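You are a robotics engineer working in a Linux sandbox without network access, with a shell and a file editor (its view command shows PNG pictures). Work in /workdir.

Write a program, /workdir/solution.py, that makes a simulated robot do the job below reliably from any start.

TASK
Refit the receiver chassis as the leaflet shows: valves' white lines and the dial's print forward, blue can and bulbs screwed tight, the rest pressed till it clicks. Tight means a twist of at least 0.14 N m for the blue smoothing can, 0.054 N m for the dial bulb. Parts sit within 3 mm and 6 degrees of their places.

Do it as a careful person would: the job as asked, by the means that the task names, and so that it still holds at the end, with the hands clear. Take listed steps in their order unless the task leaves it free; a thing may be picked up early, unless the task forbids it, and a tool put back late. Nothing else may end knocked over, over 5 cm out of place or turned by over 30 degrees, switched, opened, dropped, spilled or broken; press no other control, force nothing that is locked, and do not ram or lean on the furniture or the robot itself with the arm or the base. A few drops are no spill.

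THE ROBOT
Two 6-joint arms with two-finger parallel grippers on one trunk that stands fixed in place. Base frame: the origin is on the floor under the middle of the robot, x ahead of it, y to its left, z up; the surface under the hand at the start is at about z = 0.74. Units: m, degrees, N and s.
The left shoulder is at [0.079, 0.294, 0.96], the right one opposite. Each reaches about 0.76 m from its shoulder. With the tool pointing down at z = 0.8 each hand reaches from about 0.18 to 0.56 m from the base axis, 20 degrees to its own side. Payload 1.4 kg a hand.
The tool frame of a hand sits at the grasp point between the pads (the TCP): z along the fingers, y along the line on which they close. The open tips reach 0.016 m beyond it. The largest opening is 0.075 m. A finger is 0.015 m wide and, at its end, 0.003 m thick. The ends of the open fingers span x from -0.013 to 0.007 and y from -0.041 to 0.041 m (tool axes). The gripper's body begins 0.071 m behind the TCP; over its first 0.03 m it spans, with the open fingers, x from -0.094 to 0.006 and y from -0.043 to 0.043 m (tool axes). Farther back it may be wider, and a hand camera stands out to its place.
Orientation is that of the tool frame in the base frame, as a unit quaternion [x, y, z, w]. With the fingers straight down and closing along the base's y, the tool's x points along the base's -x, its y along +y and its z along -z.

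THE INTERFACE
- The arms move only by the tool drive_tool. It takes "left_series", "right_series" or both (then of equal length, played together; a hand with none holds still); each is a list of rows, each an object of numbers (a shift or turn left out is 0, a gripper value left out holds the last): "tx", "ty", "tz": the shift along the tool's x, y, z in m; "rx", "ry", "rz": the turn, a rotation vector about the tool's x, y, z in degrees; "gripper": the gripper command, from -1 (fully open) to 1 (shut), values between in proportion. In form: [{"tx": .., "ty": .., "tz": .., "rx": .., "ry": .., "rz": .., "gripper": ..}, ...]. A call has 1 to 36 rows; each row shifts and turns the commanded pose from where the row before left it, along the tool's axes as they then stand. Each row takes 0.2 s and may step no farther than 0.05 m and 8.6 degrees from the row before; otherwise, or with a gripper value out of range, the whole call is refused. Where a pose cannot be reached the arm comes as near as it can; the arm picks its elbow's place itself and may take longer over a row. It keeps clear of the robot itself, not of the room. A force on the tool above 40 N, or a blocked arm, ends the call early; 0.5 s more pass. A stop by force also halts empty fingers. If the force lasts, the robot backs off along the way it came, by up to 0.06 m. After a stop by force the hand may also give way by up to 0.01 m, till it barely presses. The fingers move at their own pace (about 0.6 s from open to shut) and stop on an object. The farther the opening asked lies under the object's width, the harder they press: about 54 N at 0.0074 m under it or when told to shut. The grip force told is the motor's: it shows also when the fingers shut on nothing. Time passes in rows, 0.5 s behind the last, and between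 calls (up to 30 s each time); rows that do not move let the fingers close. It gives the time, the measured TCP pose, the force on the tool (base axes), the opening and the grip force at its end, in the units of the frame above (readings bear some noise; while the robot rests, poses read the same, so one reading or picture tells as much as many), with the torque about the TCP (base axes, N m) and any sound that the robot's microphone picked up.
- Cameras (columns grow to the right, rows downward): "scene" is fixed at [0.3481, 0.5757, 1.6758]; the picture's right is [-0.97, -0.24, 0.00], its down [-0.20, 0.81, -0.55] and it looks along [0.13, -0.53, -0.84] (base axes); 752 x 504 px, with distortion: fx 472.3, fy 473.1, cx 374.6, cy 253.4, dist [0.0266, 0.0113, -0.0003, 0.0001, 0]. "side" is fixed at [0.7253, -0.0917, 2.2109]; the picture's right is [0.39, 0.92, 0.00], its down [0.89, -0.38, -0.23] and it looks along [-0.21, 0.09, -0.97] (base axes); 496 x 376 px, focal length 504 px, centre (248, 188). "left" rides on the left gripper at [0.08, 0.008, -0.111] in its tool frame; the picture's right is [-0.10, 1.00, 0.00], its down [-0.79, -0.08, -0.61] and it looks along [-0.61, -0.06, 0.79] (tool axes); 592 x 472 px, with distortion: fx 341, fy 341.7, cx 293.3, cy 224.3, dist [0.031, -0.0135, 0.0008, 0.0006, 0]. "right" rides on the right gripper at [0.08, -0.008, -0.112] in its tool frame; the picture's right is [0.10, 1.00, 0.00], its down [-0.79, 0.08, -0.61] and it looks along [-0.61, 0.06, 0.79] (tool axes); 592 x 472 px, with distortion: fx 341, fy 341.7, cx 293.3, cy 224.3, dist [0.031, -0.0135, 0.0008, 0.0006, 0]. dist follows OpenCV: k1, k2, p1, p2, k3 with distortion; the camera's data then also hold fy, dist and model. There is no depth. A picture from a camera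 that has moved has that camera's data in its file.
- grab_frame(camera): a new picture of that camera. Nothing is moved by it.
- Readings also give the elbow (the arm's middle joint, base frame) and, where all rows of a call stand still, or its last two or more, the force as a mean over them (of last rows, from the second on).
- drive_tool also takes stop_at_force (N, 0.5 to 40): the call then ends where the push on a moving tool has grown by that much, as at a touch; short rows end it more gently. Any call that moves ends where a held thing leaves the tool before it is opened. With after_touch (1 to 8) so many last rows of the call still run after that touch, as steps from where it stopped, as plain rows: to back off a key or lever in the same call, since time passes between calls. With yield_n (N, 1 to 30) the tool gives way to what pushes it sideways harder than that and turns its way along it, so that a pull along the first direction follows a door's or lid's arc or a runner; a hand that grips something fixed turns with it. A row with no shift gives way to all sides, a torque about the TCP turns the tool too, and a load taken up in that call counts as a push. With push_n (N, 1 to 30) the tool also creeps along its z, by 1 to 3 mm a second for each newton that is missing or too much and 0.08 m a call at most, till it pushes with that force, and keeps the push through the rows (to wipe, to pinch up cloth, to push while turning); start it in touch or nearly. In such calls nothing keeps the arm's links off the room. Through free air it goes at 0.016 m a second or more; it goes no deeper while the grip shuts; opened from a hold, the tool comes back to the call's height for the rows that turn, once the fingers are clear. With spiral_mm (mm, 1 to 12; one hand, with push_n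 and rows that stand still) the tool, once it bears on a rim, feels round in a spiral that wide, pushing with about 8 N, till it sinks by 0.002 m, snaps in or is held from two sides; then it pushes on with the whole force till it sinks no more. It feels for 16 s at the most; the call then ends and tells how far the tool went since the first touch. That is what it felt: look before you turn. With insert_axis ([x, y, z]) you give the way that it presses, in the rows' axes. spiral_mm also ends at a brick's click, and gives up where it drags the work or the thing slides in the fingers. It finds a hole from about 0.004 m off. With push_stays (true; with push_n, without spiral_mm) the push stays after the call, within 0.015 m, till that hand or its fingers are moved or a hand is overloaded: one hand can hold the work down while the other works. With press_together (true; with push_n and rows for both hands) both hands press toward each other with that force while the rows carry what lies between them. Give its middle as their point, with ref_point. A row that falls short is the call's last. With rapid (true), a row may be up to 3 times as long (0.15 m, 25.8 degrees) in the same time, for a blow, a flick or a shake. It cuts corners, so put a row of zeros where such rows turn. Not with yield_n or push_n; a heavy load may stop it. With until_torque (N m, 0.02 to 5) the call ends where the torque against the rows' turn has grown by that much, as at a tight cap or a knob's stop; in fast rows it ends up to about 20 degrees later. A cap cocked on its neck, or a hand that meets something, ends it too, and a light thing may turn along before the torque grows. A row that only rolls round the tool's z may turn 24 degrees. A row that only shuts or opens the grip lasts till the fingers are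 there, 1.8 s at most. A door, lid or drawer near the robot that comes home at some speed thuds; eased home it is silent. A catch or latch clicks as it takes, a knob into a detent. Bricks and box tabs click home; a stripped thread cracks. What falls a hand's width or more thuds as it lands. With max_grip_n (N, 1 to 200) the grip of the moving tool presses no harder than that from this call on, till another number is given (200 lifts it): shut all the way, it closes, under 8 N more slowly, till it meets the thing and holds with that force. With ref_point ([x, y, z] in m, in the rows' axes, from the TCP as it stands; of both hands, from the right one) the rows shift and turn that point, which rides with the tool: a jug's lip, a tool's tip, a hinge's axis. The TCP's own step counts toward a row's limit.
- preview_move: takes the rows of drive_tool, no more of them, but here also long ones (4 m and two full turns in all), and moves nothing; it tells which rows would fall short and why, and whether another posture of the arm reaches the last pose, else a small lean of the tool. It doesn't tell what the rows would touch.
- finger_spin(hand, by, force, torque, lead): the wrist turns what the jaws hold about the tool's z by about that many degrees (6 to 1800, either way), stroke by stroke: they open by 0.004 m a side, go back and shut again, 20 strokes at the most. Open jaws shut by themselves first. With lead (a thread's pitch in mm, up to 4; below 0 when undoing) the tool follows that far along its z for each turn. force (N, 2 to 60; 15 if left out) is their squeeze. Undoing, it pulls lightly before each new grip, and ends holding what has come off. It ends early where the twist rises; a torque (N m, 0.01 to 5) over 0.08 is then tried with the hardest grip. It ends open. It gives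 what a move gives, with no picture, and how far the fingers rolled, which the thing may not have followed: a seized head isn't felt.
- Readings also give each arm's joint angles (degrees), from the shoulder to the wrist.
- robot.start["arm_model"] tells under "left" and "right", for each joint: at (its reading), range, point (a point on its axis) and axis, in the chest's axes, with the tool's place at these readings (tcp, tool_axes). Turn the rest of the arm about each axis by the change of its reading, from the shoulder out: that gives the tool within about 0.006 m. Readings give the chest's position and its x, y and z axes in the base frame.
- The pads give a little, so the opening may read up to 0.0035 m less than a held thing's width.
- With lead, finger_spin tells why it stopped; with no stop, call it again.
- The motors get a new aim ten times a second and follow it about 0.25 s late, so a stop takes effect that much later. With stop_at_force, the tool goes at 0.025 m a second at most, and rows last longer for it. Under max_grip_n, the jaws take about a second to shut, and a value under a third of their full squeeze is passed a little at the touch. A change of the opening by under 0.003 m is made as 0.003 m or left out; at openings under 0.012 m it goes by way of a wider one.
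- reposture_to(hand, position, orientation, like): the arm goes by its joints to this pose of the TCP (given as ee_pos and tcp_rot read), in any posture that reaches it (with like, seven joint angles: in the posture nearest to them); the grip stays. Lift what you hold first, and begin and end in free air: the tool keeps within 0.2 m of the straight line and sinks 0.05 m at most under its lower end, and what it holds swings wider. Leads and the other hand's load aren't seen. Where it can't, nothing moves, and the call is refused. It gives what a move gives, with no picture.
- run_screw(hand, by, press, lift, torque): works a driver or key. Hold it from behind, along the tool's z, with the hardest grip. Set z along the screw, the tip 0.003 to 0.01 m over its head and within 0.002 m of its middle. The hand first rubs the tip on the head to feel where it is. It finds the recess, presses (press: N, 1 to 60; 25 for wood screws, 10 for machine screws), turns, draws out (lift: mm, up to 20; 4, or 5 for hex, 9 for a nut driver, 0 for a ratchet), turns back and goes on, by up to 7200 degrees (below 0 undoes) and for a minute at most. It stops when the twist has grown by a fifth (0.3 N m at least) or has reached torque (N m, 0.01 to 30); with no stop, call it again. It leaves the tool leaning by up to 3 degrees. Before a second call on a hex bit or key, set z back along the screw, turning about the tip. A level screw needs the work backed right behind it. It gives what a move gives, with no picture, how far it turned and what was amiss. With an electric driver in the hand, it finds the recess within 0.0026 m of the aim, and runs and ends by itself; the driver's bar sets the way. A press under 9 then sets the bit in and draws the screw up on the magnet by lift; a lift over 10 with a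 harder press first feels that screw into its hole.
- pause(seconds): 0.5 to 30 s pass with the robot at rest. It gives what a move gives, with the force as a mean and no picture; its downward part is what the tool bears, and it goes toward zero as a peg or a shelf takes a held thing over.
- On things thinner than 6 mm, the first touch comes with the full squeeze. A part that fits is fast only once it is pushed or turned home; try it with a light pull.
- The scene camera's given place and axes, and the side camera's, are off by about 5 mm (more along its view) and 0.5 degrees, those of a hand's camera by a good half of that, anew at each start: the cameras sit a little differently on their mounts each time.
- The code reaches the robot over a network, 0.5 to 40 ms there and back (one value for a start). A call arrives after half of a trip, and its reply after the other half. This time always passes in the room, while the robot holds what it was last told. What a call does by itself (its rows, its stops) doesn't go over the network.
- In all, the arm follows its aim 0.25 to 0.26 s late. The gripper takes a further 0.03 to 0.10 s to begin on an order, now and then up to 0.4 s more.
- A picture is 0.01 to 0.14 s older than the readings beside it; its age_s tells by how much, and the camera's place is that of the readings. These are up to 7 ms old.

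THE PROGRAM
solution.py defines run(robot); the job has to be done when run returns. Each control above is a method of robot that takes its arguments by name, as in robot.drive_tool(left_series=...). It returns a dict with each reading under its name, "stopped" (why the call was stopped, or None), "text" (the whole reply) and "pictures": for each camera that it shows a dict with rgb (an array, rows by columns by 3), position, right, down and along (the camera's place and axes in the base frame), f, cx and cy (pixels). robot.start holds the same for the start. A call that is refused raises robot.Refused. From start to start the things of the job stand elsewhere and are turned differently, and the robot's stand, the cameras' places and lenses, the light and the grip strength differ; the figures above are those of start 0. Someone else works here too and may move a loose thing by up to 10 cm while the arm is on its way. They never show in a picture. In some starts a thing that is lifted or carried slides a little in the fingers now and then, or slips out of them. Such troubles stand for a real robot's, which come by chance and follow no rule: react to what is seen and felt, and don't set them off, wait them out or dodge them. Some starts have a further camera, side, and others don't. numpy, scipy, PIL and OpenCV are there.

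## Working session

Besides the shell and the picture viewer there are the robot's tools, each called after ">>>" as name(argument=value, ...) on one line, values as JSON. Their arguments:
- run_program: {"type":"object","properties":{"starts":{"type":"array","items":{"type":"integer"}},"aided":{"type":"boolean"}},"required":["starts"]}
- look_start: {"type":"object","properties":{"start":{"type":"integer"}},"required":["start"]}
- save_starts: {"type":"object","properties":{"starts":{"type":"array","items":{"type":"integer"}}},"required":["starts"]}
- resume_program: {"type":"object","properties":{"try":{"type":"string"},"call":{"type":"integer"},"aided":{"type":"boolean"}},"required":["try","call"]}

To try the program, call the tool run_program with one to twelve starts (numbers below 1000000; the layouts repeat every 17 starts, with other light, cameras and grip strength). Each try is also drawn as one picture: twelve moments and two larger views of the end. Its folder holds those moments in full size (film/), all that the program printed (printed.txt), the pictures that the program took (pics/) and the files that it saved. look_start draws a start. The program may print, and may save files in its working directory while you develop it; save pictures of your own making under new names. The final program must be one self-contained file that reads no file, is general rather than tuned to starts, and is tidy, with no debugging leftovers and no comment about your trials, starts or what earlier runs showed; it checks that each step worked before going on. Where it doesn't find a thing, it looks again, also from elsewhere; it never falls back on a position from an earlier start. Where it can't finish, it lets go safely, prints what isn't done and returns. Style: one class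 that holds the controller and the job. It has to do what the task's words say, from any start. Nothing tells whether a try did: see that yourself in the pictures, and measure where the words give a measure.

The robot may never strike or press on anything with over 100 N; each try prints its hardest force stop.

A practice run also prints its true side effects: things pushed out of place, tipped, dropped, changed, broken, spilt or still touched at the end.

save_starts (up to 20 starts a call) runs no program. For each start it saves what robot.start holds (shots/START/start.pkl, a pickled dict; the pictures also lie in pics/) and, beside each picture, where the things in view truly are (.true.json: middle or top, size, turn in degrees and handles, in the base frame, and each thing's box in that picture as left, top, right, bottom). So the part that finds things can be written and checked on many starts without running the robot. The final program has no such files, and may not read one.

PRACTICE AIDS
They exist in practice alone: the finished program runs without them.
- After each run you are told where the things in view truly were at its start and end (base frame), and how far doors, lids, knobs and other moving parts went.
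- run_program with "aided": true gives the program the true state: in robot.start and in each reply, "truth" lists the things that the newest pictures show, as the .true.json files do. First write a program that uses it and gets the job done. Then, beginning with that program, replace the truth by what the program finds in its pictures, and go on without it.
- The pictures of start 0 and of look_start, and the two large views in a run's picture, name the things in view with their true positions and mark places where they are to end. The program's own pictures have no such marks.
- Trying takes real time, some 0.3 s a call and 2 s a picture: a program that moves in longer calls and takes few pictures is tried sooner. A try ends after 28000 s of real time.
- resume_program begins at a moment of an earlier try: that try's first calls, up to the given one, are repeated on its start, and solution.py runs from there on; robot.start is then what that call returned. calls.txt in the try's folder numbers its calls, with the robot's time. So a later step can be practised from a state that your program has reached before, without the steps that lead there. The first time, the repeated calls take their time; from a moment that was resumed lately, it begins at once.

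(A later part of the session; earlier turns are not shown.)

```bash
cd /workdir && cat src/d_move.py src/e_look.py src/f_find.py
```

```text
    # ------------------------------------------------------------ moving

    def take(self, reply, hands=HANDS):
        """Take in new readings. The farther a hand has moved, the less is known of its play."""
        self.reply, self.sounds = reply, self.sounds + str(reply.get("heard", ""))
        for hand in hands:
            arm = self.arms[hand]
            moved = as_six(inv(arm.read) @ reading(reply, hand))
            arm.read, arm.gap = reading(reply, hand), reply[hand + "_finger_gap"]
            arm.joints = np.array(reply[hand + "_joint angles"])[arm.real]
            kept = np.exp(-length(moved[:3]) / 0.04 - length(moved[3:]) / 0.3)
            arm.droop, arm.doubt = arm.droop * kept ** 0.15, 1 - (1 - arm.doubt) * kept ** 0.3
            node = self.nodes[hand + " hand"]
            node.local = nudge(kept * as_six(node.local))
            self.cov[node.slot] *= kept
            self.cov[:, node.slot] *= kept
            self.loosen(hand + " hand", PLAY * np.sqrt(1.2 - kept ** 2))
            for side, name in zip(FINGERS, fingers_of(hand)):
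                self.add(name, hand + " hand", level((0, side * arm.gap / 2, 0)), FINGERS[side])

    def aim_for(self, hand, pose):
        """What to ask of the motors for the hand truly to be at this pose."""
        arm = self.arms[hand]
        wanted = pose @ inv(self.nodes[hand + " flange"].local @ self.nodes[hand + " hand"].local)
        aim = wanted @ inv(self.true_tool(hand, arm.read, arm.joints)) @ arm.read
        for _ in range(3):
            aim = wanted @ inv(self.true_tool(hand, aim, solve_arm(arm, aim)[0])) @ aim
        return aim @ nudge(arm.droop)

    def drive(self, hand, aims, gap=None, **options):
        """Send the arm through these motor poses, one row each."""
        arm = self.arms[hand]
        aims = [aim for a, b in zip([arm.aim] + aims, aims) for aim in straight(a, b, 0.048, 8.4)]
        for first in range(0, len(aims), 36):
            rows, last = [], arm.aim
            for aim in aims[first:first + 36]:
                step = as_six(inv(last) @ aim) / np.repeat([1, DEG], 3)
                rows.append(dict(zip(("tx", "ty", "tz", "rx", "ry", "rz"), step.tolist())))
                if gap is not None:
                    rows[-1]["gripper"] = float(np.clip(1 - 2 * gap / 0.075, -1, 1))
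                last = aim
            self.take(self.robot.drive_tool(**{hand + "_series": rows}, **options), [hand])
            arm.aim = last
            if self.reply["stopped"] or "out of reach" in self.reply["text"]:
                arm.aim, arm.astray = arm.read, True
                break
        self.check_grip(hand)
        return self.reply

    def move(self, hand, pose, gap=None, step=0.012):
        """Bring the hand straight to a true pose in free air, and learn how far it droops there."""
        arm = self.arms[hand]
        self.drive(hand, shaken(arm, straight(arm.aim, self.aim_for(hand, pose), step, 3)), gap)
        self.note_droop(hand)

    def note_droop(self, hand):
        arm = self.arms[hand]
        if arm.aim is arm.read:
            return
        if arm.astray:  # a call that was cut short leaves the command only roughly known
            arm.aim, arm.astray = arm.read @ nudge(arm.droop), False
        elif apart(arm.read, arm.aim)[0] < 16:
            arm.droop = arm.droop + arm.doubt * (as_six(inv(arm.read) @ arm.aim) - arm.droop)
            arm.doubt = 0.5

    def set_gap(self, hand, gap, force=200):
        return self.drive(hand, [self.arms[hand].aim], gap, max_grip_n=force)

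    def obstacles(self, but=()):
        return [(node.shape, inv(self.pose(name))) for name, node in self.nodes.items()
                if len(node.shape) and name not in but and not (node.parent or "").startswith(HANDS)]

    def carried_points(self, hand, gap):
        points, held = hand_points(gap), self.arms[hand].holds
        if held:
            points = np.vstack([points, carry(self.nodes[held].local, outline_points(PARTS[held].shape, 6))])
        return points

    def travel(self, hand, pose, gap=None, settle=False):
        """Go to a true pose through free air, by the lowest way that keeps clear of all things."""
        arm = self.arms[hand]
        obstacles = self.obstacles()
        points = self.carried_points(hand, max(arm.gap, gap or 0))
        goal = self.aim_for(hand, pose)

        def room(aims):
            true = [self.true_tool(hand, aim, solve_arm(arm, aim)[0]) for aim in aims]
            return np.array([clearance(obstacles, carry(tool, points)) for tool in true])

        best = None
        for rise in (None, 0.0, 0.02, 0.04, 0.07, 0.1, 0.13, 0.16):
            ends = [arm.aim, goal]
            if rise is not None:
                ends = [raised(arm, end, max(arm.aim[2, 3], goal[2, 3]) + rise) for end in ends]
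            legs = [(straight, arm.aim, ends[0]), (partial(swung, arm), *ends), (straight, ends[1], goal)]
            way = [arm.aim] + [aim for make, a, b in legs for aim in make(a, b, 0.012, 5)]
            free = room(way)
            walked = np.cumsum([0] + [length(b[:3, 3] - a[:3, 3]) for a, b in zip(way, way[1:])])
            wanted = np.minimum(np.minimum(free[0] + 0.2 * walked, free[-1] + 0.2 * (walked[-1] - walked)), 0.022)
            spare = (free - wanted).min()
            if best is None or spare > best[0]:
                best = spare, legs
            if spare > -0.003:
                break
        aims = []
        for (make, a, b), step in zip(best[1], (0.02, 0.035, 0.02)):
            if length(as_six(inv(a) @ b)) > 1e-4:
                aims += make(a, b, step) + [b]
        self.drive(hand, aims[:-1] + (shaken(arm, [goal]) if settle else []), gap)
        if settle:
            self.note_droop(hand)

    def park(self, hand):
        rest = frame(leaning(0, 15), (0.26, 0.31 if hand == "left" else -0.31, 0.98))
        if apart(self.pose(hand + " hand"), rest)[0] > 40:
            self.travel(hand, rest)

    # ------------------------------------------------------------ looking

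    def picture(self, camera):
        view = make_view(self.robot.grab_frame(camera=camera)["pictures"][camera], camera)
        if camera in HANDS:
            self.arms[camera].read = view.pose @ inv(self.arms[camera].mount)
        return view

    def standing(self):
        """The things that are on the bench, not in a hand."""
        return [name for name, node in self.nodes.items()
                if len(node.shape) and not (node.parent or "").startswith(HANDS)]

    def update(self, view, names, least=0.3, **options):
        """Fit the things to the picture and believe the result if it is good."""
        fit = self.fit(view, names, **options)
        if fit is None or fit.score < least:
            return None
        self.adopt(fit)
        return fit

    def trial(self, view, names, doubted, spread, axes=np.eye(4)):
        """The fit that results if one frame is doubted more; the belief stays as it is."""
        kept = self.cov.copy()
        self.loosen(doubted, spread, axes)
        fit, self.cov = self.fit(view, names), kept
        return fit

    def follow(self, view, name):
        """Find a held part again: as it sat in the fingers, or slid if that fits clearly better."""
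        firm = self.fit(view, [name])
        slid = self.trial(view, [name], name, (4, 0.3, 4, 1, 7, 1), inv(self.nodes[name].local))
        view.slid = bool(firm and slid and slid.score > max(firm.score + 0.08, 0.35))
        fit = slid if view.slid else firm
        if fit and fit.score > 0.25:
            self.adopt(fit)
            view.seen[name] = fit.score

    def look(self, hand):
        """Take a picture with a hand's camera and bring the belief up to it."""
        view = self.picture(hand)
        self.update(view, fingers_of(hand), 0.45)
        things = [name for name in self.standing() if name not in ("bench", "leaflet")]
        fit = self.fit(view, things)
        if fit and fit.score < 0.45:
            fit = self.trial(view, things, hand + " hand", 3 * PLAY)
        view.seen, view.slid = {}, False
        if fit and fit.score > 0.35:
            self.adopt(fit)
            view.seen = fit.each
        for arm in self.arms.values():
            if arm.holds:
                self.follow(view, arm.holds)
        return view

    def face(self, hand, point, swing=0):
        """Look at a point with a hand's camera, from swing degrees aside of the arm's own way there."""
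        arm, other = self.arms[hand], other_than(hand)
        heading = heading_of(point - arm.points[0]) + swing
        obstacles, points = self.obstacles(), self.carried_points(hand, 0.075)
        avoid = carry(self.pose(other + " hand"), self.carried_points(other, self.arms[other].gap))[::4]
        best = None
        for lean, far in itertools.product(range(5, 60, 10), np.arange(0.26, 0.5, 0.04)):
            sight = carry(arm.mount, far * unit(np.array([0, -0.3, 1])))
            pose = frame(leaning(heading, lean), point) @ level(-sight)
            own = carry(pose, points)
            worth = min(1, solve_arm(arm, pose)[1] / 10, (own[:, 2].min() - TABLE_Z - 0.1) / 0.03,
                        clearance(obstacles, own) / 0.035, (cdist(own[::4], avoid).min() - 0.06) / 0.06)
            worth -= abs(lean - 25) / 200 + far
            if best is None or worth > best[0]:
                best = worth, pose
        self.travel(hand, best[1], None if arm.holds else 0.075, settle=True)
        return self.look(hand)

    # ------------------------------------------------------------ finding things

    def group(self, name):
        """A thing and what stands in it."""
        return [name] + [child for child, node in self.nodes.items() if node.parent == name]

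    def seek(self, view, name, places):
        """Search the picture for a thing in the fields around these places; True if it is found."""
        node, kept = self.nodes[name], self.cov.copy()
        best = Data(worth=1.9, fit=None)
        for place in places:
            self.add(name, None, place, node.shape, FIELD)
            fit = self.fit(view, self.group(name), spacing=3)
            if fit and fit.score > 0.4 and (fit.score - 0.25) * fit.count ** 0.5 > best.worth:
                best = Data(worth=(fit.score - 0.25) * fit.count ** 0.5, fit=fit, node=self.nodes[name])
                if fit.score > 0.58 and best.worth > 4:
                    break
        self.nodes[name], self.cov = best.node if best.fit else node, kept
        if best.fit:
            self.adopt(best.fit)
            self.loosen(name, (2, 2, 0, 0, 0, 1))
        return best.fit is not None

    def inspect(self, hand, name, swing=0):
        """Look closely at where a thing is believed to be; True if it is there."""
        if name == "dial stand":
            swing -= 35
        view = self.face(hand, carry(self.pose(name), UP * 0.03), swing)
        if view.seen.get(name, 0) < 0.35 and not self.seek(view, name, [self.pose(name)]):
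            return False
        for valve_name in self.unread & set(self.group(name)):
            self.read_line(view, valve_name)
        return True

    def sweep(self, hand, name):
        """Search the bench for a thing with a hand's camera, field by field."""
        places = FIXTURES[name].places
        for middle in dict.fromkeys(tuple(place[:3, 3]) for place in places):
            near = [place for place in places if tuple(place[:3, 3]) == middle]
            if self.seek(self.face(hand, np.array(middle)), name, near) and self.inspect(hand, name):
                return
        raise Trouble(f"the {name} is nowhere to be seen")

    def overview(self):
        """Pictures of the fixed cameras, with the arms out of the way."""
        for hand in HANDS:
            self.park(hand)
        return [self.picture(camera) for camera in self.fixed]

    def survey(self):
        """Find everything from afar, then from near by, which also shows each arm's errors."""
        views = self.overview()
        for view in views:
            self.update(view, ["bench"])
        found = {}
        for name, spec in FIXTURES.items():
            self.add(name, None, NOWHERE, spec.shape)
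            for child, hole in RACKS.get(name, {}).items():
                shape = PARTS[child].shape
                if "valve" in child:
                    shape = shape[:-2]
                    self.unread.add(child)
                self.add(child, name, level(np.r_[hole, HOLE_FLOOR] * MM), shape, (0.6, 0.6, 0, 0.5, 0.5, 0))
            found[name] = any(self.seek(view, name, spec.places) for view in views)
        for hand in HANDS[::-1]:
            self.park(other_than(hand))
            for name, spec in FIXTURES.items():
                if hand in spec.hands and not (found[name] and self.inspect(hand, name)):
                    self.sweep(hand, name)

    def read_line(self, view, name):
        """Turn a valve in the belief to where the picture shows its white line."""
        scene = self.scene_for(view)
        pose, node = scene[name][1], self.nodes[name]
        angles = np.arange(-180, 180, 2)
        out = -np.c_[np.cos(angles * DEG), np.sin(angles * DEG), 0 * angles]
        rings = [(13.1, 13), (13.1, 15)] + [(15.4, height) for height in (27, 28.5, 30, 38.5, 40, 41.5)]
        points = carry(pose, np.array([out * radius + UP * height for radius, height in rings]) * MM)
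        white = sample(view.image, project(view, points)).min(2)
        ridge = (white - np.maximum(np.roll(white, 6, 1), np.roll(white, -6, 1))) / (white + 20)
        shown = ((out @ unit(inv(pose)[:3, 3] * [1, 1, 0]) > 0.45)
                 & (cast(scene, unit(points[4]))[2] == list(scene).index(name)))
        score = np.where(shown, np.percentile(ridge, 30, axis=0), 0)
        if score.max() < 0.15:
            return
        best = angles[sum(np.roll(score, k) for k in range(-2, 3)).argmax()]
        if name in self.unread or abs(best) > 5:
            self.add(name, node.parent, node.local @ level((0, 0, 0), best), PARTS[name].shape, (1, 1, 0.3, 0.7, 0.7, 4))
            self.unread.discard(name)
```

```bash
cd /workdir && cat src/g_plan.py src/h_work.py src/j_job.py
```

```text
    # ------------------------------------------------------------ choosing a grasp

    def seat(self, name, yaw=0.0, height=None):
        """Where a part belongs, or that place at another height over the chassis' foot (mm)."""
        x, y, z = PARTS[name].seat
        return self.pose("chassis") @ level(np.array([x, y, z if height is None else height]) * MM, yaw)

    def ease(self, hand, pose, rise, points, obstacles):
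        """How well the hand can work from this pose up: 1 with reach and room to spare, below 0 not."""
        arm = self.arms[hand]
        if solve_arm(arm, pose)[1] < -10:
            return -2
        aim = self.aim_for(hand, pose)
        reach = min(solve_arm(arm, shifted(aim, UP * up))[1] for up in (0, rise)) / 7
        return reach if reach < 0 else min(reach, clearance(obstacles, carry(pose, points), 0.009) / 0.009)

    def plan(self, name):
        """The most upright hold on a part that suits both where it stands and where it goes."""
        spec, hand = PARTS[name], PARTS[name].hand
        points, obstacles = hand_points(spec.opening), self.obstacles(but=[name])
        source, goal = self.pose(name), self.seat(name)
        turns = np.array(spec.turns)
        best = None
        for lean, height in itertools.product(range(0, 70, 5), spec.grips):
            if best and best.worth > 1 - lean / 150:
                break
            holds = [hold_on(spec, lean, turn, height) for turn in turns]
            worth = []
            for place, rise in ((source, 0.04), (goal, (spec.rim + spec.over - spec.seat[2] + 10) * MM)):
                aside = np.abs(wrap(turns + yaw_of(place) - heading_of(place[:3, 3] - self.arms[hand].points[0])))
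                worth.append(np.array([self.ease(hand, place @ hold, rise, points, obstacles) if off < 115 else -2
                                       for hold, off in zip(holds, aside)]) - aside / 900)
            if "valve" in name:  # its line should stay in sight of the hand's camera
                worth = [value - np.maximum(np.abs(turns) - 45, 0) / 150 for value in worth]
            sweep = 0
            if spec.twist:  # the hand also has to go on clockwise from where it sets the part in
                spans = [np.min([np.roll(worth[1], k) for k in range(n + 1)], 0) - 2.5 / n for n in range(4, 25)]
                sweep = 4 + int(np.argmax(np.max(spans, 1)))
                worth = [worth[0] - 2.5 / sweep, spans[sweep - 4]]
            take, put = (np.minimum(*worth).argmax(),) * 2 if spec.keyed else np.argmax(worth, 1)
            total = min(worth[0][take], worth[1][put]) - lean / 150
            if best is None or total > best.worth:
                best = Data(worth=total, hold=holds[take], yaw=turns[put] - turns[take], sweep=7.5 * sweep,
                            lean=lean, turn=turns[put])
        return best

    # ------------------------------------------------------------ taking a part

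    def pick(self, name):
        """Take a part from where it stands; gives the grasp."""
        spec, hand = PARTS[name], PARTS[name].hand
        for swing in (0, 50, -50, 90, -90):
            if name in self.unread:
                self.read_line(self.expect(self.face(hand, carry(self.pose(name), UP * 0.03), swing), name), name)
        if name in self.unread:
            raise Trouble(f"the line on the {name} is not to be seen")
        grasp = self.plan(name)
        above = self.pose(name) @ grasp.hold
        self.travel(hand, raised(self.arms[hand], above, max(above[2, 3] + 0.045, TABLE_Z + 0.11)), spec.opening, settle=True)
        self.expect(self.look(hand), name)
        for allowed in (1.2, 1.6, 2, 3):
            self.move(hand, self.pose(name) @ grasp.hold)
            self.expect(self.look(hand), name)
            if apart(self.pose(hand + " hand"), self.pose(name) @ grasp.hold)[0] < allowed * (2 - spec.pad / 10):
                break
        rack = self.nodes[name].parent
        self.grip(name)
        if rack:
            self.loosen(rack, (1.5, 1.5, 0, 0, 0, 1))
        self.move(hand, shifted(self.pose(hand + " hand"), UP * 0.028), step=0.005)
        view = self.look(hand)
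        if "valve" in name:
            self.read_line(view, name)
        return grasp

    def expect(self, view, name):
        if view.seen.get(name, 0) < 0.25:
            raise Trouble(f"the {name} is not where it was")
        return view

    def grip(self, name, force=200):
        spec, hand = PARTS[name], PARTS[name].hand
        self.set_gap(hand, 0, force)
        local = inv(self.pose(hand + " hand")) @ self.pose(name)
        local[1, 3] -= carry(local, UP * spec.grips[0] * MM)[1]
        self.add(name, hand + " hand", local, spec.shape, (0, 0, 0, 0, 0, 2 if "valve" in name else 0))
        self.loosen(name, (1, 0.7, 1, 1.5, 1.5, 1), inv(local))
        self.arms[hand].holds = name
        self.check_grip(hand)

    def check_grip(self, hand):
        arm = self.arms[hand]
        if arm.holds and arm.gap < 0.55 * PARTS[arm.holds].width * MM:
            name, arm.holds = arm.holds, None
            self.add(name, None, self.pose(name), PARTS[name].shape)
            raise Trouble(f"the {name} is not in the fingers")

    def release(self, name, yaw):
        """Open the fingers on a part that stands in its place on the chassis."""
        spec, hand = PARTS[name], PARTS[name].hand
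        self.add(name, "chassis", inv(self.pose("chassis")) @ self.seat(name, yaw, self.height_of(name)), spec.shape,
                 (0.5, 0.5, 1.5, 1, 1, 2 if spec.keyed else 0))
        self.arms[hand].holds = None
        self.set_gap(hand, spec.opening)

    # ------------------------------------------------------------ fitting a part

    def carrying(self, name, pose):
        """The hand's pose that puts the held part at this pose."""
        return pose @ inv(self.nodes[name].local)

    def off_seat(self, name):
        """Where a part's foot is against its place, in mm along the chassis' axes."""
        return carry(inv(self.seat(name)), self.pose(name)[:3, 3]) / MM

    def height_of(self, name):
        return PARTS[name].seat[2] + self.off_seat(name)[2]

    def second_look(self, name):
        """Let the other hand's camera tell what the holding hand's own cannot: how far off the part is."""
        other = other_than(PARTS[name].hand)
        self.loosen(name, (1.5, 0, 1.5, 0, 1.5, 0), inv(self.nodes[name].local))
        self.face(other, carry(self.pose(name), UP * 0.01), 15 if other == "left" else -15)
        self.park(other)

    def line_up(self, name, yaw, height, aside=(0, 0), slack=1):
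        """Bring the held part's foot over its place, at this height."""
        hand = PARTS[name].hand
        for allowed in (0.7, 0.9, 1.2, 1.5, 2):
            self.move(hand, self.carrying(name, self.seat(name, 0, height) @ level(np.r_[aside, 0] * MM, yaw)))
            self.expect(self.look(hand), "chassis")
            if length(self.off_seat(name)[:2] - aside) < allowed * slack:
                break

    def pushes(self, name, base, forces):
        """The aims that make the hand, standing at the motor pose base, push its part straight down."""
        foot = (base @ self.nodes[name].local)[:3, 3]
        return [loaded(self.arms[PARTS[name].hand], base, -UP * force, foot) for force in forces]

    def enter(self, name, yaw):
        """Carry the held part over and set it into its opening with a light push."""
        spec, hand = PARTS[name], PARTS[name].hand
        arm, aside = self.arms[hand], np.zeros(2)
        self.travel(hand, self.carrying(name, self.seat(name, yaw, spec.rim + spec.over + 16)), settle=True)
        if self.expect(self.look(hand), "chassis").slid or spec.shape is DIAL:
            self.second_look(name)
        if spec.over:
            self.line_up(name, yaw, spec.rim + spec.over - 8, slack=3)
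        self.sounds = ""
        for attempt in range(6):
            self.line_up(name, yaw, spec.rim + 4, aside, 3 if spec.over else 1)
            base = shifted(arm.aim, -UP * (self.height_of(name) - spec.rim + 3) * MM)
            self.drive(hand, straight(arm.aim, base, 0.002) + [base] + shaken(arm, self.pushes(name, base, (0.5, 1, 2, 3))))
            self.look(hand)
            if self.height_of(name) < spec.rim - 1.2 or "snap" in self.sounds:
                return
            aside = np.clip(aside - 0.6 * self.off_seat(name)[:2], -3, 3)
            if attempt % 2:
                self.second_look(name)
        raise Trouble(f"the {name} does not go into its place")

    def press(self, name, yaw):
        """Push the held part straight down, in ever firmer strokes, till it clicks."""
        hand = PARTS[name].hand
        base = self.aim_for(hand, self.carrying(name, self.seat(name, yaw)))
        for peak in (12, 18, 24, 30, 35):
            forces = np.r_[np.arange(3, peak, 3), [peak] * 3, np.arange(peak, 0, -3.5), 0.5]
            self.drive(hand, self.pushes(name, base, forces))
            if "snap" in self.sounds:
                break
        self.loosen(name, (1, 0, 1.5, 0, 1.5, 0), inv(self.nodes[name].local))
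        self.look(hand)
        if "snap" not in self.sounds and self.off_seat(name)[2] > 2:
            raise Trouble(f"the {name} does not click home")

    def screw(self, name, grasp):
        """Turn the held part in, stroke by stroke, till it stands against more than the twist asked."""
        spec, hand = PARTS[name], PARTS[name].hand
        arm = self.arms[hand]
        self.set_gap(hand, 0, SCREW_GRIP)
        for _ in range(int(1800 / grasp.sweep)):
            height = max(self.height_of(name), spec.seat[2])
            yaws = np.linspace(grasp.yaw, grasp.yaw - grasp.sweep, int(grasp.sweep / 6) + 2)
            way = [self.aim_for(hand, self.carrying(name, self.seat(name, yaw, height))) for yaw in yaws]
            gone = 0
            while gone < len(way):
                aims = [self.pushes(name, aim, [2])[0] for aim in way[gone:gone + (6 if height < spec.seat[2] + 2 else 36)]]
                gone += len(aims)
                twist = self.drive(hand, aims)[hand + "_ft_torque"][2]
                if twist > spec.twist + 0.07 and height < spec.seat[2] + 2.5:
                    return
            self.release(name, grasp.yaw)
            way = [self.aim_for(hand, self.seat(name, yaw, height - 0.6) @ grasp.hold) for yaw in yaws[::-1]]
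            self.drive(hand, way[:-1] + shaken(arm, way[-1:]))
            self.note_droop(hand)
            self.look(hand)
            if apart(self.pose(hand + " hand"), self.pose(name) @ grasp.hold)[0] > 2:
                self.move(hand, self.pose(name) @ grasp.hold)
            self.grip(name, SCREW_GRIP)
        raise Trouble(f"the {name} does not get tight")

    def leave(self, name, yaw):
        """Let go of a fitted part, draw back and see that it sits in its place."""
        hand = PARTS[name].hand
        self.release(name, yaw)
        self.loosen("chassis", (0.3, 0.3, 0, 0, 0, 0.1))
        self.move(hand, shifted(self.pose(hand + " hand"), UP * 0.03))
        self.look(hand)
        distance, angle = apart(self.pose(name), self.seat(name, yaw))
        if distance > 3 or angle > 6:
            raise Trouble(f"the {name} does not sit in its place")

    # ------------------------------------------------------------ the job

    def refit(self, name):
        spec = PARTS[name]
        self.park(other_than(spec.hand))
        grasp = self.pick(name)
        self.enter(name, grasp.yaw)
        if spec.twist:
            self.screw(name, grasp)
        else:
            self.press(name, grasp.yaw)
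        self.leave(name, grasp.yaw)
        self.done.append(name)
```

```bash
cd /workdir && cat dev.py x1.py xfull.py sec.sh lg.sh st.py tr.py zo.py t5.py
```

```text
# development harness: logging, overlays, checkpoints.  exec'd after the sources.
import os,pickle,time,traceback,re
np.set_printoptions(precision=2,suppress=True,linewidth=200)
U6=np.repeat([MM,DEG],3)
def fm(x,n=1): return '['+' '.join(f'{v:.{n}f}' for v in np.ravel(x))+']'
def log(*a):
    with open('log.txt','a') as f: print(*a,file=f)
def diff(A,B): return fm(np.r_[(A[:3,3]-B[:3,3])*1000,rotvec(A[:3,:3]@B[:3,:3].T)/DEG])
STD=('stops so far','stopped','text','time','pictures','truth','chest position','chest axes','taken')
class Spy:
    def __init__(s,r): s.r=r; s.start=r.start; s.Refused=r.Refused; s.n=0; s.truth=r.start.get('truth'); s.pic=None
    def __getattr__(s,k):
        def f(**kw):
            try: r=getattr(s.r,k)(**kw)
            except s.Refused as e: log('REFUSED',k,e); raise
            s.n+=1
            if k=='grab_frame': s.truth=r.get('truth'); s.pic=r['pictures'][kw['camera']]
            return r
        return f
def overlay(t,v,names=None,sc=1.5):
    im=cv2.resize((255*(np.clip(v.image[:,:,::-1],0,255)/255)**.75).astype(np.uint8),None,fx=sc,fy=sc,interpolation=cv2.INTER_CUBIC)
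    ed=t.edges_of(v,names or [n for n,x in t.nodes.items() if len(x.shape)],spacing=4)
    if ed:
        off,sure=match_edges(v,ed,ed.pixels,3)
        for p,o,s in zip(ed.pixels,off,sure):
            cv2.circle(im,tuple(np.round(((p+.5)*sc-.5)*16).astype(int)),12,(0,255,0) if s>0 and abs(o)<1 else (255,0,255),-1,cv2.LINE_AA,4)
    return im[::-1,::-1].copy() if v.camera.startswith(HANDS) else im
class Dev(ChassisRefit):
    def __init__(s,robot,run=None,n=0):
        os.makedirs('my',exist_ok=True); s.lastview=None
        if run: s.robot=Spy(robot); s.resume(run,n)
        else: super().__init__(Spy(robot))
    def state(s):
        d={k:v for k,v in vars(s).items() if k not in('robot','lastview')}
        d['nodes']={n:Data(**{**vars(x),'shape':shape_key(x.shape)}) for n,x in s.nodes.items()}
        return d
    def restore(s,f):
        d=pickle.load(open(f,'rb')); d=d.get('state',d)
        for x in d['nodes'].values(): x.shape=all_shapes()[x.shape] if isinstance(x.shape,str) else x.shape
        vars(s).update(d)
    def mark(s,tag):
        s.flush(); pickle.dump(s.state(),open(f'my/ck{s.robot.n}.pkl','wb')); log(f'=== {tag} (call {s.robot.n})')
    def resume(s,run,n):
        s.restore(f'/workdir/runs/{run}/my/ck{n}.pkl'); s.robot.n=n
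    def flush(s):
        if s.lastview is not None:
            n,v=s.lastview; s.lastview=None
            if OVERLAYS: cv2.imwrite(f'my/o{n:03d}.jpg',overlay(s,v),[1,88])
    def drive(s,h,aims,gap=None,**o):
        s.flush(); r=super().drive(h,aims,gap,**o); a=s.arms[h]
        if not len(aims): return r
        ex={k:v for k,v in r.items() if k not in STD and not k.startswith(('left_','right_')) and 'allow a turn' not in k and 'stopped' not in k}
        log(f"{s.robot.n} {r['time']:.0f}s",h[0],len(aims),fm(a.read[:3,3]*1000),'err','z%.1f'%(a.read[2,3]*1000),diff(a.read,aims[-1]),'F',fm(r[h+'_contact_force'],0),fm(r[h+'_ft_torque'],2),'gap',round(a.gap*1000,1),r[h+'_gripper_force'],r['stopped'] or '',ex or '')
        with open('my/calls.pkl','ab') as f: pickle.dump(dict(n=s.robot.n,h=h,aim=aims[-1],read=a.read,joints=a.joints,F=r[h+'_contact_force'],M=r[h+'_ft_torque'],text=r['text']),f)
        return r
    def picture(s,c):
        s.flush(); v=super().picture(c); s.lastview=(s.robot.n,v)
        p=dict(s.robot.pic); p['rgb']=cv2.imencode('.png',p['rgb'])[1]
        pickle.dump(dict(state=s.state(),pic=p,cam=c,truth=s.robot.truth),open(f'my/p{s.robot.n:03d}.pkl','wb'))
        return v
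    def fit(s,v,names,*a,**k):
        f=super().fit(v,names,*a,**k)
        if 'finger' not in names[0] or not f or f.score<.5: log(f'   fit p{s.robot.n}',names[0] if len(names)<3 else 'many',f and f'{f.score:.2f} n={f.count:.0f}',' '.join(f'{n}:{e:.2f}' for n,e in f.each.items() if e<.35) if f and len(names)>2 else '')
        return f
    def true(s,name):
        k=name.replace('first ','').replace('second ','').replace('blue can','blue'); X=s.pose(name)
        ts=[t for t in s.robot.truth or [] if k in t['name']]
        if not ts: return log('   true',name,'unseen')
        t=min(ts,key=lambda t:length(t['centre'][:2]-X[:2,3])); h=SIZE[k]
        log('   true',name,fm(np.array(t['centre'])*1000,0),'foot/top',t['foot_top_z'],'yaw',t['yaw']+90,'tilt',t['tilt'],'| believed',fm(carry(X,(0,0,h*MM/2))*1000),f'yaw {yaw_of(X):.1f} tilt {tilt_of(X):.1f}',{k:v for k,v in t.items() if k not in('name','centre','size','yaw','tilt','foot_top_z','box')} or '')
    def from_truth(s,i):
        import json,glob
        T={}
        for f in glob.glob(f'/workdir/shots/{i%17}/pics/*.true.json'):
            for t in json.load(open(f))['things']: T[(t['name'],tuple(t['centre']))]=t
        X=lambda t:level(t['centre'][:2]+[t['foot_top_z'][0]],t['yaw']+90); W={}
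        get=lambda k:sorted([t for t in T.values() if k in t['name']],key=lambda t:-t['centre'][1])
        for n in PARTS: W[n]=X(get(n.replace('first ','').replace('second ','').replace('blue can','blue'))[-1 if 'second' in n else 0])
        S=(1,1,0,0,0,.5)
        s.add('chassis',None,X(get('chassis')[0])@level((.011,0,0)),CHASSIS,S)
        s.add('valve tray',None,level(np.r_[(W['red valve'][:2,3]+W['grey valve'][:2,3])/2,.74],yaw_of(W['tuning drum'])),TRAY,S)
        s.add('can tray',None,level(np.r_[(W['blue can'][:2,3]+W['voltage plug'][:2,3])/2,.74],yaw_of(W['blue can'])),TRAY,S)
        s.add('dial stand',None,shifted(W['dial glass'],-.006*UP),STAND,S)
        for n,p in PARTS.items():
            par=None if 'screen' in n else 'dial stand' if 'dial' in n else 'valve tray' if p.hand=='left' else 'can tray'
            s.add(n,par,inv(s.pose(par))@W[n],p.shape,(.6,.6,0,0,0,0))
SIZE={'gold valve':82,'red valve':82,'screen':62,'coil can':66,'black valve':86,'glass valve':92,'grey valve':74,'blue':70,'tuning drum':24,'voltage plug':25,'bulb':31,'dial glass':56}
OVERLAYS=True
def all_shapes():
    d={k:v for k,v in globals().items() if k.isupper() and isinstance(v,list) and v and isinstance(v[0],Data)}
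    d.update({n:p.shape for n,p in PARTS.items()}); d.update({f'f{k}':v for k,v in FINGERS.items()}); return d
def shape_key(sh):
    for k,v in all_shapes().items():
        if v is sh: return k
    return sh
def seat_err(s,n,yaw=0): log('SEAT',n,fm(np.r_[s.off_seat(n),as_six(inv(s.seat(n,yaw))@s.pose(n))[3:]/DEG]))
def wrapm(name):
    def deco(f):
        g=getattr(Dev,name); setattr(Dev,name,lambda s,*a,**k:f(s,lambda:g(s,*a,**k),*a,**k))
    return deco
@wrapm('look')
def _(s,call,h):
    v=call(); n=s.arms['left'].holds or s.arms['right'].holds; c=getattr(s,'cur',None)
    if n: log(f'      p{s.robot.n}{h[0]} off',fm(s.off_seat(n)[:2]),'h %.1f tilt %.1f'%(s.height_of(n),tilt_of(s.pose(n))),'ch %.2f held %.2f'%(v.seen.get('chassis',0),v.seen.get(n,0)),'SLID' if v.slid else '')
    elif c: log(f'      p{s.robot.n}{h[0]} {c} %.2f'%v.seen.get(c,0),'in hand',fm(carry(inv(s.pose(h+' hand'))@s.pose(c),UP*PARTS[c].grips[0]*MM)*1000))
    if n: s.true(n)
    return v
@wrapm('plan')
def _(s,call,n):
    g=s.g=call(); log('PLAN',n,'lean',g.lean,'turn',g.turn,'yaw',g.yaw,'sweep',g.sweep,'ease %.2f'%(g.worth+g.lean/150)); return g
@wrapm('seek')
def _(s,call,v,n,places):
    r=call(); log('SEEK',n,v.camera,r,fm(s.pose(n)[:2,3]*1000,0),'%.1f'%yaw_of(s.pose(n))); return r
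@wrapm('read_line')
def _(s,call,v,n):
    r=call(); log('LINE',n,n not in s.unread,'%.1f'%yaw_of(s.pose(n)),[t['yaw']+90 for t in s.robot.truth or [] if t['name']==n]); return r
for _n in ('pick','enter','press','screw'):
    @wrapm(_n)
    def _(s,call,n,*a,_n=_n,**k):
        s.cur=n; s.mark(_n+' '+n); return call()
@wrapm('leave')
def _(s,call,n,yaw):
    try: return call()
    finally: log('LEFT',n,s.sounds); seat_err(s,n,yaw); s.true(n)
def run(robot):
    s=Dev(robot)
    try:
        s.survey()
        for n in PARTS:
            try: s.refit(n)
            except Trouble as t:
                log('TROUBLE',t); print(n,t); h=PARTS[n].hand
                if s.arms[h].holds: s.release(n,0)
                s.move(h,shifted(s.pose(h+' hand'),UP*.04)); s.overview()
        s.overview()
    except Exception: log(traceback.format_exc()); print(traceback.format_exc()[-400:])
    s.flush()
#!/bin/bash
# sec.sh run "from pattern" "to pattern" [width] : part of a log, compact
f=$(ls -d /workdir/runs/$1)/log.txt
awk -v a="$2" -v b="$3" '$0~a{p=1} p{print} p&&$0~b{exit}' $f | grep -v "^   fit p" | sed -E 's/^([0-9]+) [0-9]+s ([lr] [0-9]+) \[[^]]*\] err/\1 \2/; s/foot.top //; s/believed //; s/^   true [a-z ]*/   T /; s/^ +/ /' | cut -c1-${4:-170}
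#!/bin/bash
# lg.sh run from to width : log without fits
f=$(ls -d /workdir/runs/$1*)/log.txt
awk -v a=${2:-0} -v b=${3:-99999} '/^[0-9]+ [0-9]+s /{n=$1} n>=a&&n<=b' $f | grep -v "^   fit p" | sed -E 's/^([0-9]+) [0-9]+s ([lr] [0-9]+) \[[^]]*\] err/\1 \2/; s/foot.top //; s/believed //' | cut -c1-${4:-200}
# st.py runs... : per part: looks while entering (believed off; belief error against truth), rest height, presses
import re,sys,glob,numpy as np
num=lambda s:np.array([float(x) for x in re.findall(r'-?\d+\.?\d*',s)])
for run in sys.argv[1:]:
  for d in sorted(glob.glob(f'/workdir/runs/{run}*')):
    print(d.split('/')[-1]); txt=open(d+'/log.txt').read()
    for sec in txt.split('=== pick ')[1:]:
        name=sec.split(' (call')[0]
        if '=== enter' not in sec or 'LEFT' not in sec: continue
        ent=re.split('=== (?:press|screw)',sec.split('=== enter')[-1])[0]
        rows=re.findall(r'off (\[.*?\]) h (\S+).*\n +true .*? (\[.*?\]) foot/top (\[.*?\]) .*believed (\[.*?\])',ent)
        fin=re.findall(r'LEFT.*\nSEAT.*\n +true .*? (\[.*?\]) foot/top .* tilt (\d+) \| believed (\[.*?\])',sec)
        if not fin or not rows: continue
        o=num(fin[0][2])-num(fin[0][0]); e=np.array([num(r[4])-num(r[2])-o for r in rows])
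        pr=len(re.findall(r'^\d+ \d+s ',re.split('=== (?:press|screw)',sec)[-1].split('LEFT')[0],re.M))-2
        print(f'  {name:15s} err {np.round(e.mean(0),1)} rest {num(rows[-1][3])[0]*1000-740:.0f}/{rows[-1][1]} n{pr} tilt{fin[0][1]} |',' '.join('%.1f,%.1f,%.0f'%(*num(r[0]),float(r[1])) for r in rows))
# tr.py run from to name... : truth over pictures (prints only changes)
import pickle,glob,sys
from types import SimpleNamespace as Data
run=glob.glob(f'/workdir/runs/{sys.argv[1]}*')[0]; last={}
for f in sorted(glob.glob(run+'/my/p*.pkl')):
    n=int(f.split('/p')[-1][:-4])
    if int(sys.argv[2])<=n<=int(sys.argv[3]):
        for t in pickle.load(open(f,'rb'))['truth'] or []:
            if any(k in t['name'] for k in sys.argv[4:]):
                r=(t['name'],t['centre'],t['yaw']+90,t['tilt'],t['foot_top_z'])
                if r not in last.setdefault(t['name'],[])[-2:]: print(n,*r); last[t['name']].append(r)
# zo.py cols scale half overlay(0/1) run:n[:name] ... : crops around a part (upright), to v/m1.png
from t5 import *
import glob
if os.path.exists('v/m1.png'): os.remove('v/m1.png')
cols,sc,half,ov=int(sys.argv[1]),float(sys.argv[2]),int(sys.argv[3]),int(sys.argv[4]); ims=[]
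for a in sys.argv[5:]:
    r,n,*nm=a.split(':'); run=os.path.basename(glob.glob(f'runs/{r}*')[0]); n=min(k for k in (int(f[-7:-4]) for f in glob.glob(f'runs/{run}/my/p*.pkl')) if k>=int(n)); s,v=load(run,int(n))
    h=v.camera.split()[0]; nm=[k for k in s.nodes if k.startswith(nm[0].replace('_',' '))][0] if nm else s.arms[h].holds
    c=project(v,carry(inv(s.pose(v.camera))@s.pose(nm),s.nodes[nm].shape[-1].centre)) if nm else np.array([296.,200])
    if ov: im=cv2.imread(f'runs/{run}/my/o{int(n):03d}.jpg'); k=1.5
    else:
        im=(255*(v.pic['rgb'][:,:,::-1]/255)**.75).astype(np.uint8); k=1
        if h in HANDS: im=im[::-1,::-1]
    if h in HANDS: c=np.array(v.size.shape[::-1])-1-c
    M=np.array([[sc/k,0,(half-c[0])*sc],[0,sc/k,(half-c[1])*sc]]); im=cv2.warpAffine(np.ascontiguousarray(im),M,(int(2*half*sc),)*2,flags=cv2.INTER_CUBIC)
    cv2.putText(im,a,(3,14),0,.5,(0,255,255)); ims.append(im)
while len(ims)%cols: ims.append(0*ims[0])
cv2.imwrite('v/m1.png',np.vstack([np.hstack(ims[k:k+cols]) for k in range(0,len(ims),cols)]))
exec(open('core.py').read()); exec(open('dev.py').read()); exec(open('x1.py').read())
import sys
def load(run,n):
    d=pickle.load(open(f'runs/{run}/my/p{n:03d}.pkl','rb'))
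    s=Dev.__new__(Dev); s.restore(f'runs/{run}/my/p{n:03d}.pkl'); s.robot=Data(n=n,truth=d['truth']); s.lastview=None
    p=dict(d['pic']); p['rgb']=cv2.imdecode(p['rgb'],1); v=make_view(p,d['cam']); v.pic=p
    return s,v
if __name__=='__main__':
  for n in (13,15,17,19,21,25,28):
    s,v=load('007_start2',n); a=s.arms['left']
    goal=s.pose('chassis')@level(np.r_[PARTS['gold valve'].seat[:2],60]*MM,0)@inv(s.nodes['gold valve'].local)
    print(n,fm(a.read[:3,3]*1000),fm(a.joints),fm(solve_arm(a,a.read)[0]),'goal',fm(solve_arm(a,s.aim_for('left',goal))[0]),v.pic.get('age_s'))
```

```bash
cd /workdir && ls runs | tail -8 && ./sec.sh 018_start2 "=== pick first bulb" "=== screw second bulb" 150 | head -50; python zo.py 3 3 70 0 018_start2:375:first_bulb 018_start2:380:second_bulb 018_start2:383:second_bulb 018_start2:388:second_bulb 018_start2:392:second_bulb 018_start2:397:second_bulb
```

```text
014_start2
015_start2
016_start2
017_start2
018_start2
018_start8
019_start2
020_start8
=== pick first bulb (call 374)
PLAN first bulb lean 25 turn 75.0 yaw 60.0 sweep 67.5 ease 0.36
375 r 17 z850.4 [0.0 0.4 1.8 0.1 0.2 0.3] F [0 -0 0] [0.00 -0.04 -0.02] gap 29.4 0.1  
 p376r first bulb 0.50 in hand [28.3 -1.6 78.1]
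377 r 13 z773.6 [-0.8 0.6 1.1 -0.0 0.2 0.4] F [0 0 -1] [0.01 -0.02 0.00] gap 29.4 0.1  
 p378r first bulb 0.05 in hand [-5.7 -0.7 9.5]
TROUBLE the first bulb is not where it was
379 r 10 z813.2 [-0.9 0.7 0.7 0.1 0.4 0.3] F [0 -0 -0] [0.02 -0.04 -0.04] gap 29.4 0.0  
380 r 8 z979.9 [2.0 -0.7 2.1 0.1 0.2 0.4] F [-2 -1 -2] [0.01 -0.07 -0.03] gap 29.4 0.0  
=== pick second bulb (call 382)
PLAN second bulb lean 5 turn 135.0 yaw 135.0 sweep 150.0 ease 0.66
383 r 14 z848.4 [-0.4 0.8 1.2 0.1 0.4 0.3] F [-0 -0 -0] [-0.02 0.04 0.02] gap 29.4 0.1  
 p384r second bulb 0.51 in hand [1.6 -1.1 82.3]
385 r 13 z775.3 [-0.3 0.5 1.1 0.1 0.5 0.2] F [1 0 0] [-0.03 0.01 0.02] gap 29.4 0.0  
 p386r second bulb 0.29 in hand [-4.5 1.2 9.6]
387 r 7 z775.6 [-1.2 0.8 1.1 0.2 0.6 0.4] F [0 -0 -0] [-0.01 0.01 0.00] gap 29.4 0.1  
 p388r second bulb 0.38 in hand [-4.8 -0.5 10.1]
389 r 1 z776.0 [-1.1 0.8 1.5 0.2 0.6 0.4] F [-1 -0 -0] [0.04 0.00 -0.01] gap 14.0 54.2  
390 r 12 z804.4 [0.6 0.7 1.3 0.2 0.2 0.3] F [1 -0 -0] [-0.01 0.01 0.01] gap 14.0 54.6  
 p391r off [-45.7 -179.2] h 34.0 tilt 0.3 ch 0.65 held 0.00 
 T [433 -289 790] [0.774, 0.805] yaw -1.0 tilt 2 | [435.3 -288.9 789.5] yaw -0.6 tilt 0.3 
=== enter second bulb (call 391)
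392 r 35 z854.0 [-1.4 -0.0 1.1 0.2 0.3 0.3] F [0 -0 1] [0.01 -0.02 0.01] gap 14.0 54.7  
 p393r off [-1.6 1.8] h 82.4 tilt 4.5 ch 0.57 held 0.46 
 T [471 -108 838] [0.823, 0.854] yaw 137.0 tilt 2 | [471.3 -106.9 837.9] yaw 137.8 tilt 4.5 
394 r 8 z843.0 [-0.9 1.0 1.9 -0.0 0.3 0.3] F [-0 -0 1] [-0.01 0.05 0.05] gap 14.0 54.4  
 p395r off [0.8 -0.4] h 70.7 tilt 0.3 ch 0.61 held 0.48 
 T [472 -109 827] [0.811, 0.843] yaw 138.0 tilt 4 | [472.9 -108.2 826.2] yaw 137.9 tilt 0.3 
396 r 7 z841.6 [-1.4 1.1 0.4 -0.0 0.4 0.2] F [2 0 0] [-0.02 -0.01 -0.02] gap 14.0 55.1  
 p397r off [0.1 -0.3] h 69.0 tilt 0.2 ch 0.61 held 0.49 
 T [472 -109 826] [0.81, 0.842] yaw 138.0 tilt 4 | [472.2 -108.1 824.5] yaw 137.8 tilt 0.2 
398 r 14 z830.9 [3.2 3.7 5.0 1.0 -0.5 0.5] F [2 2 1] [0.06 0.11 -0.04] gap 14.0 55.2  
 p399r off [-1.7 1.4] h 58.5 tilt 1.5 ch 0.58 held 0.47 
 T [470 -108 815] [0.8, 0.831] yaw 137.0 tilt 1 | [470.6 -106.7 814.0] yaw 138.0 tilt 1.5 
=== screw second bulb (call 399)
```

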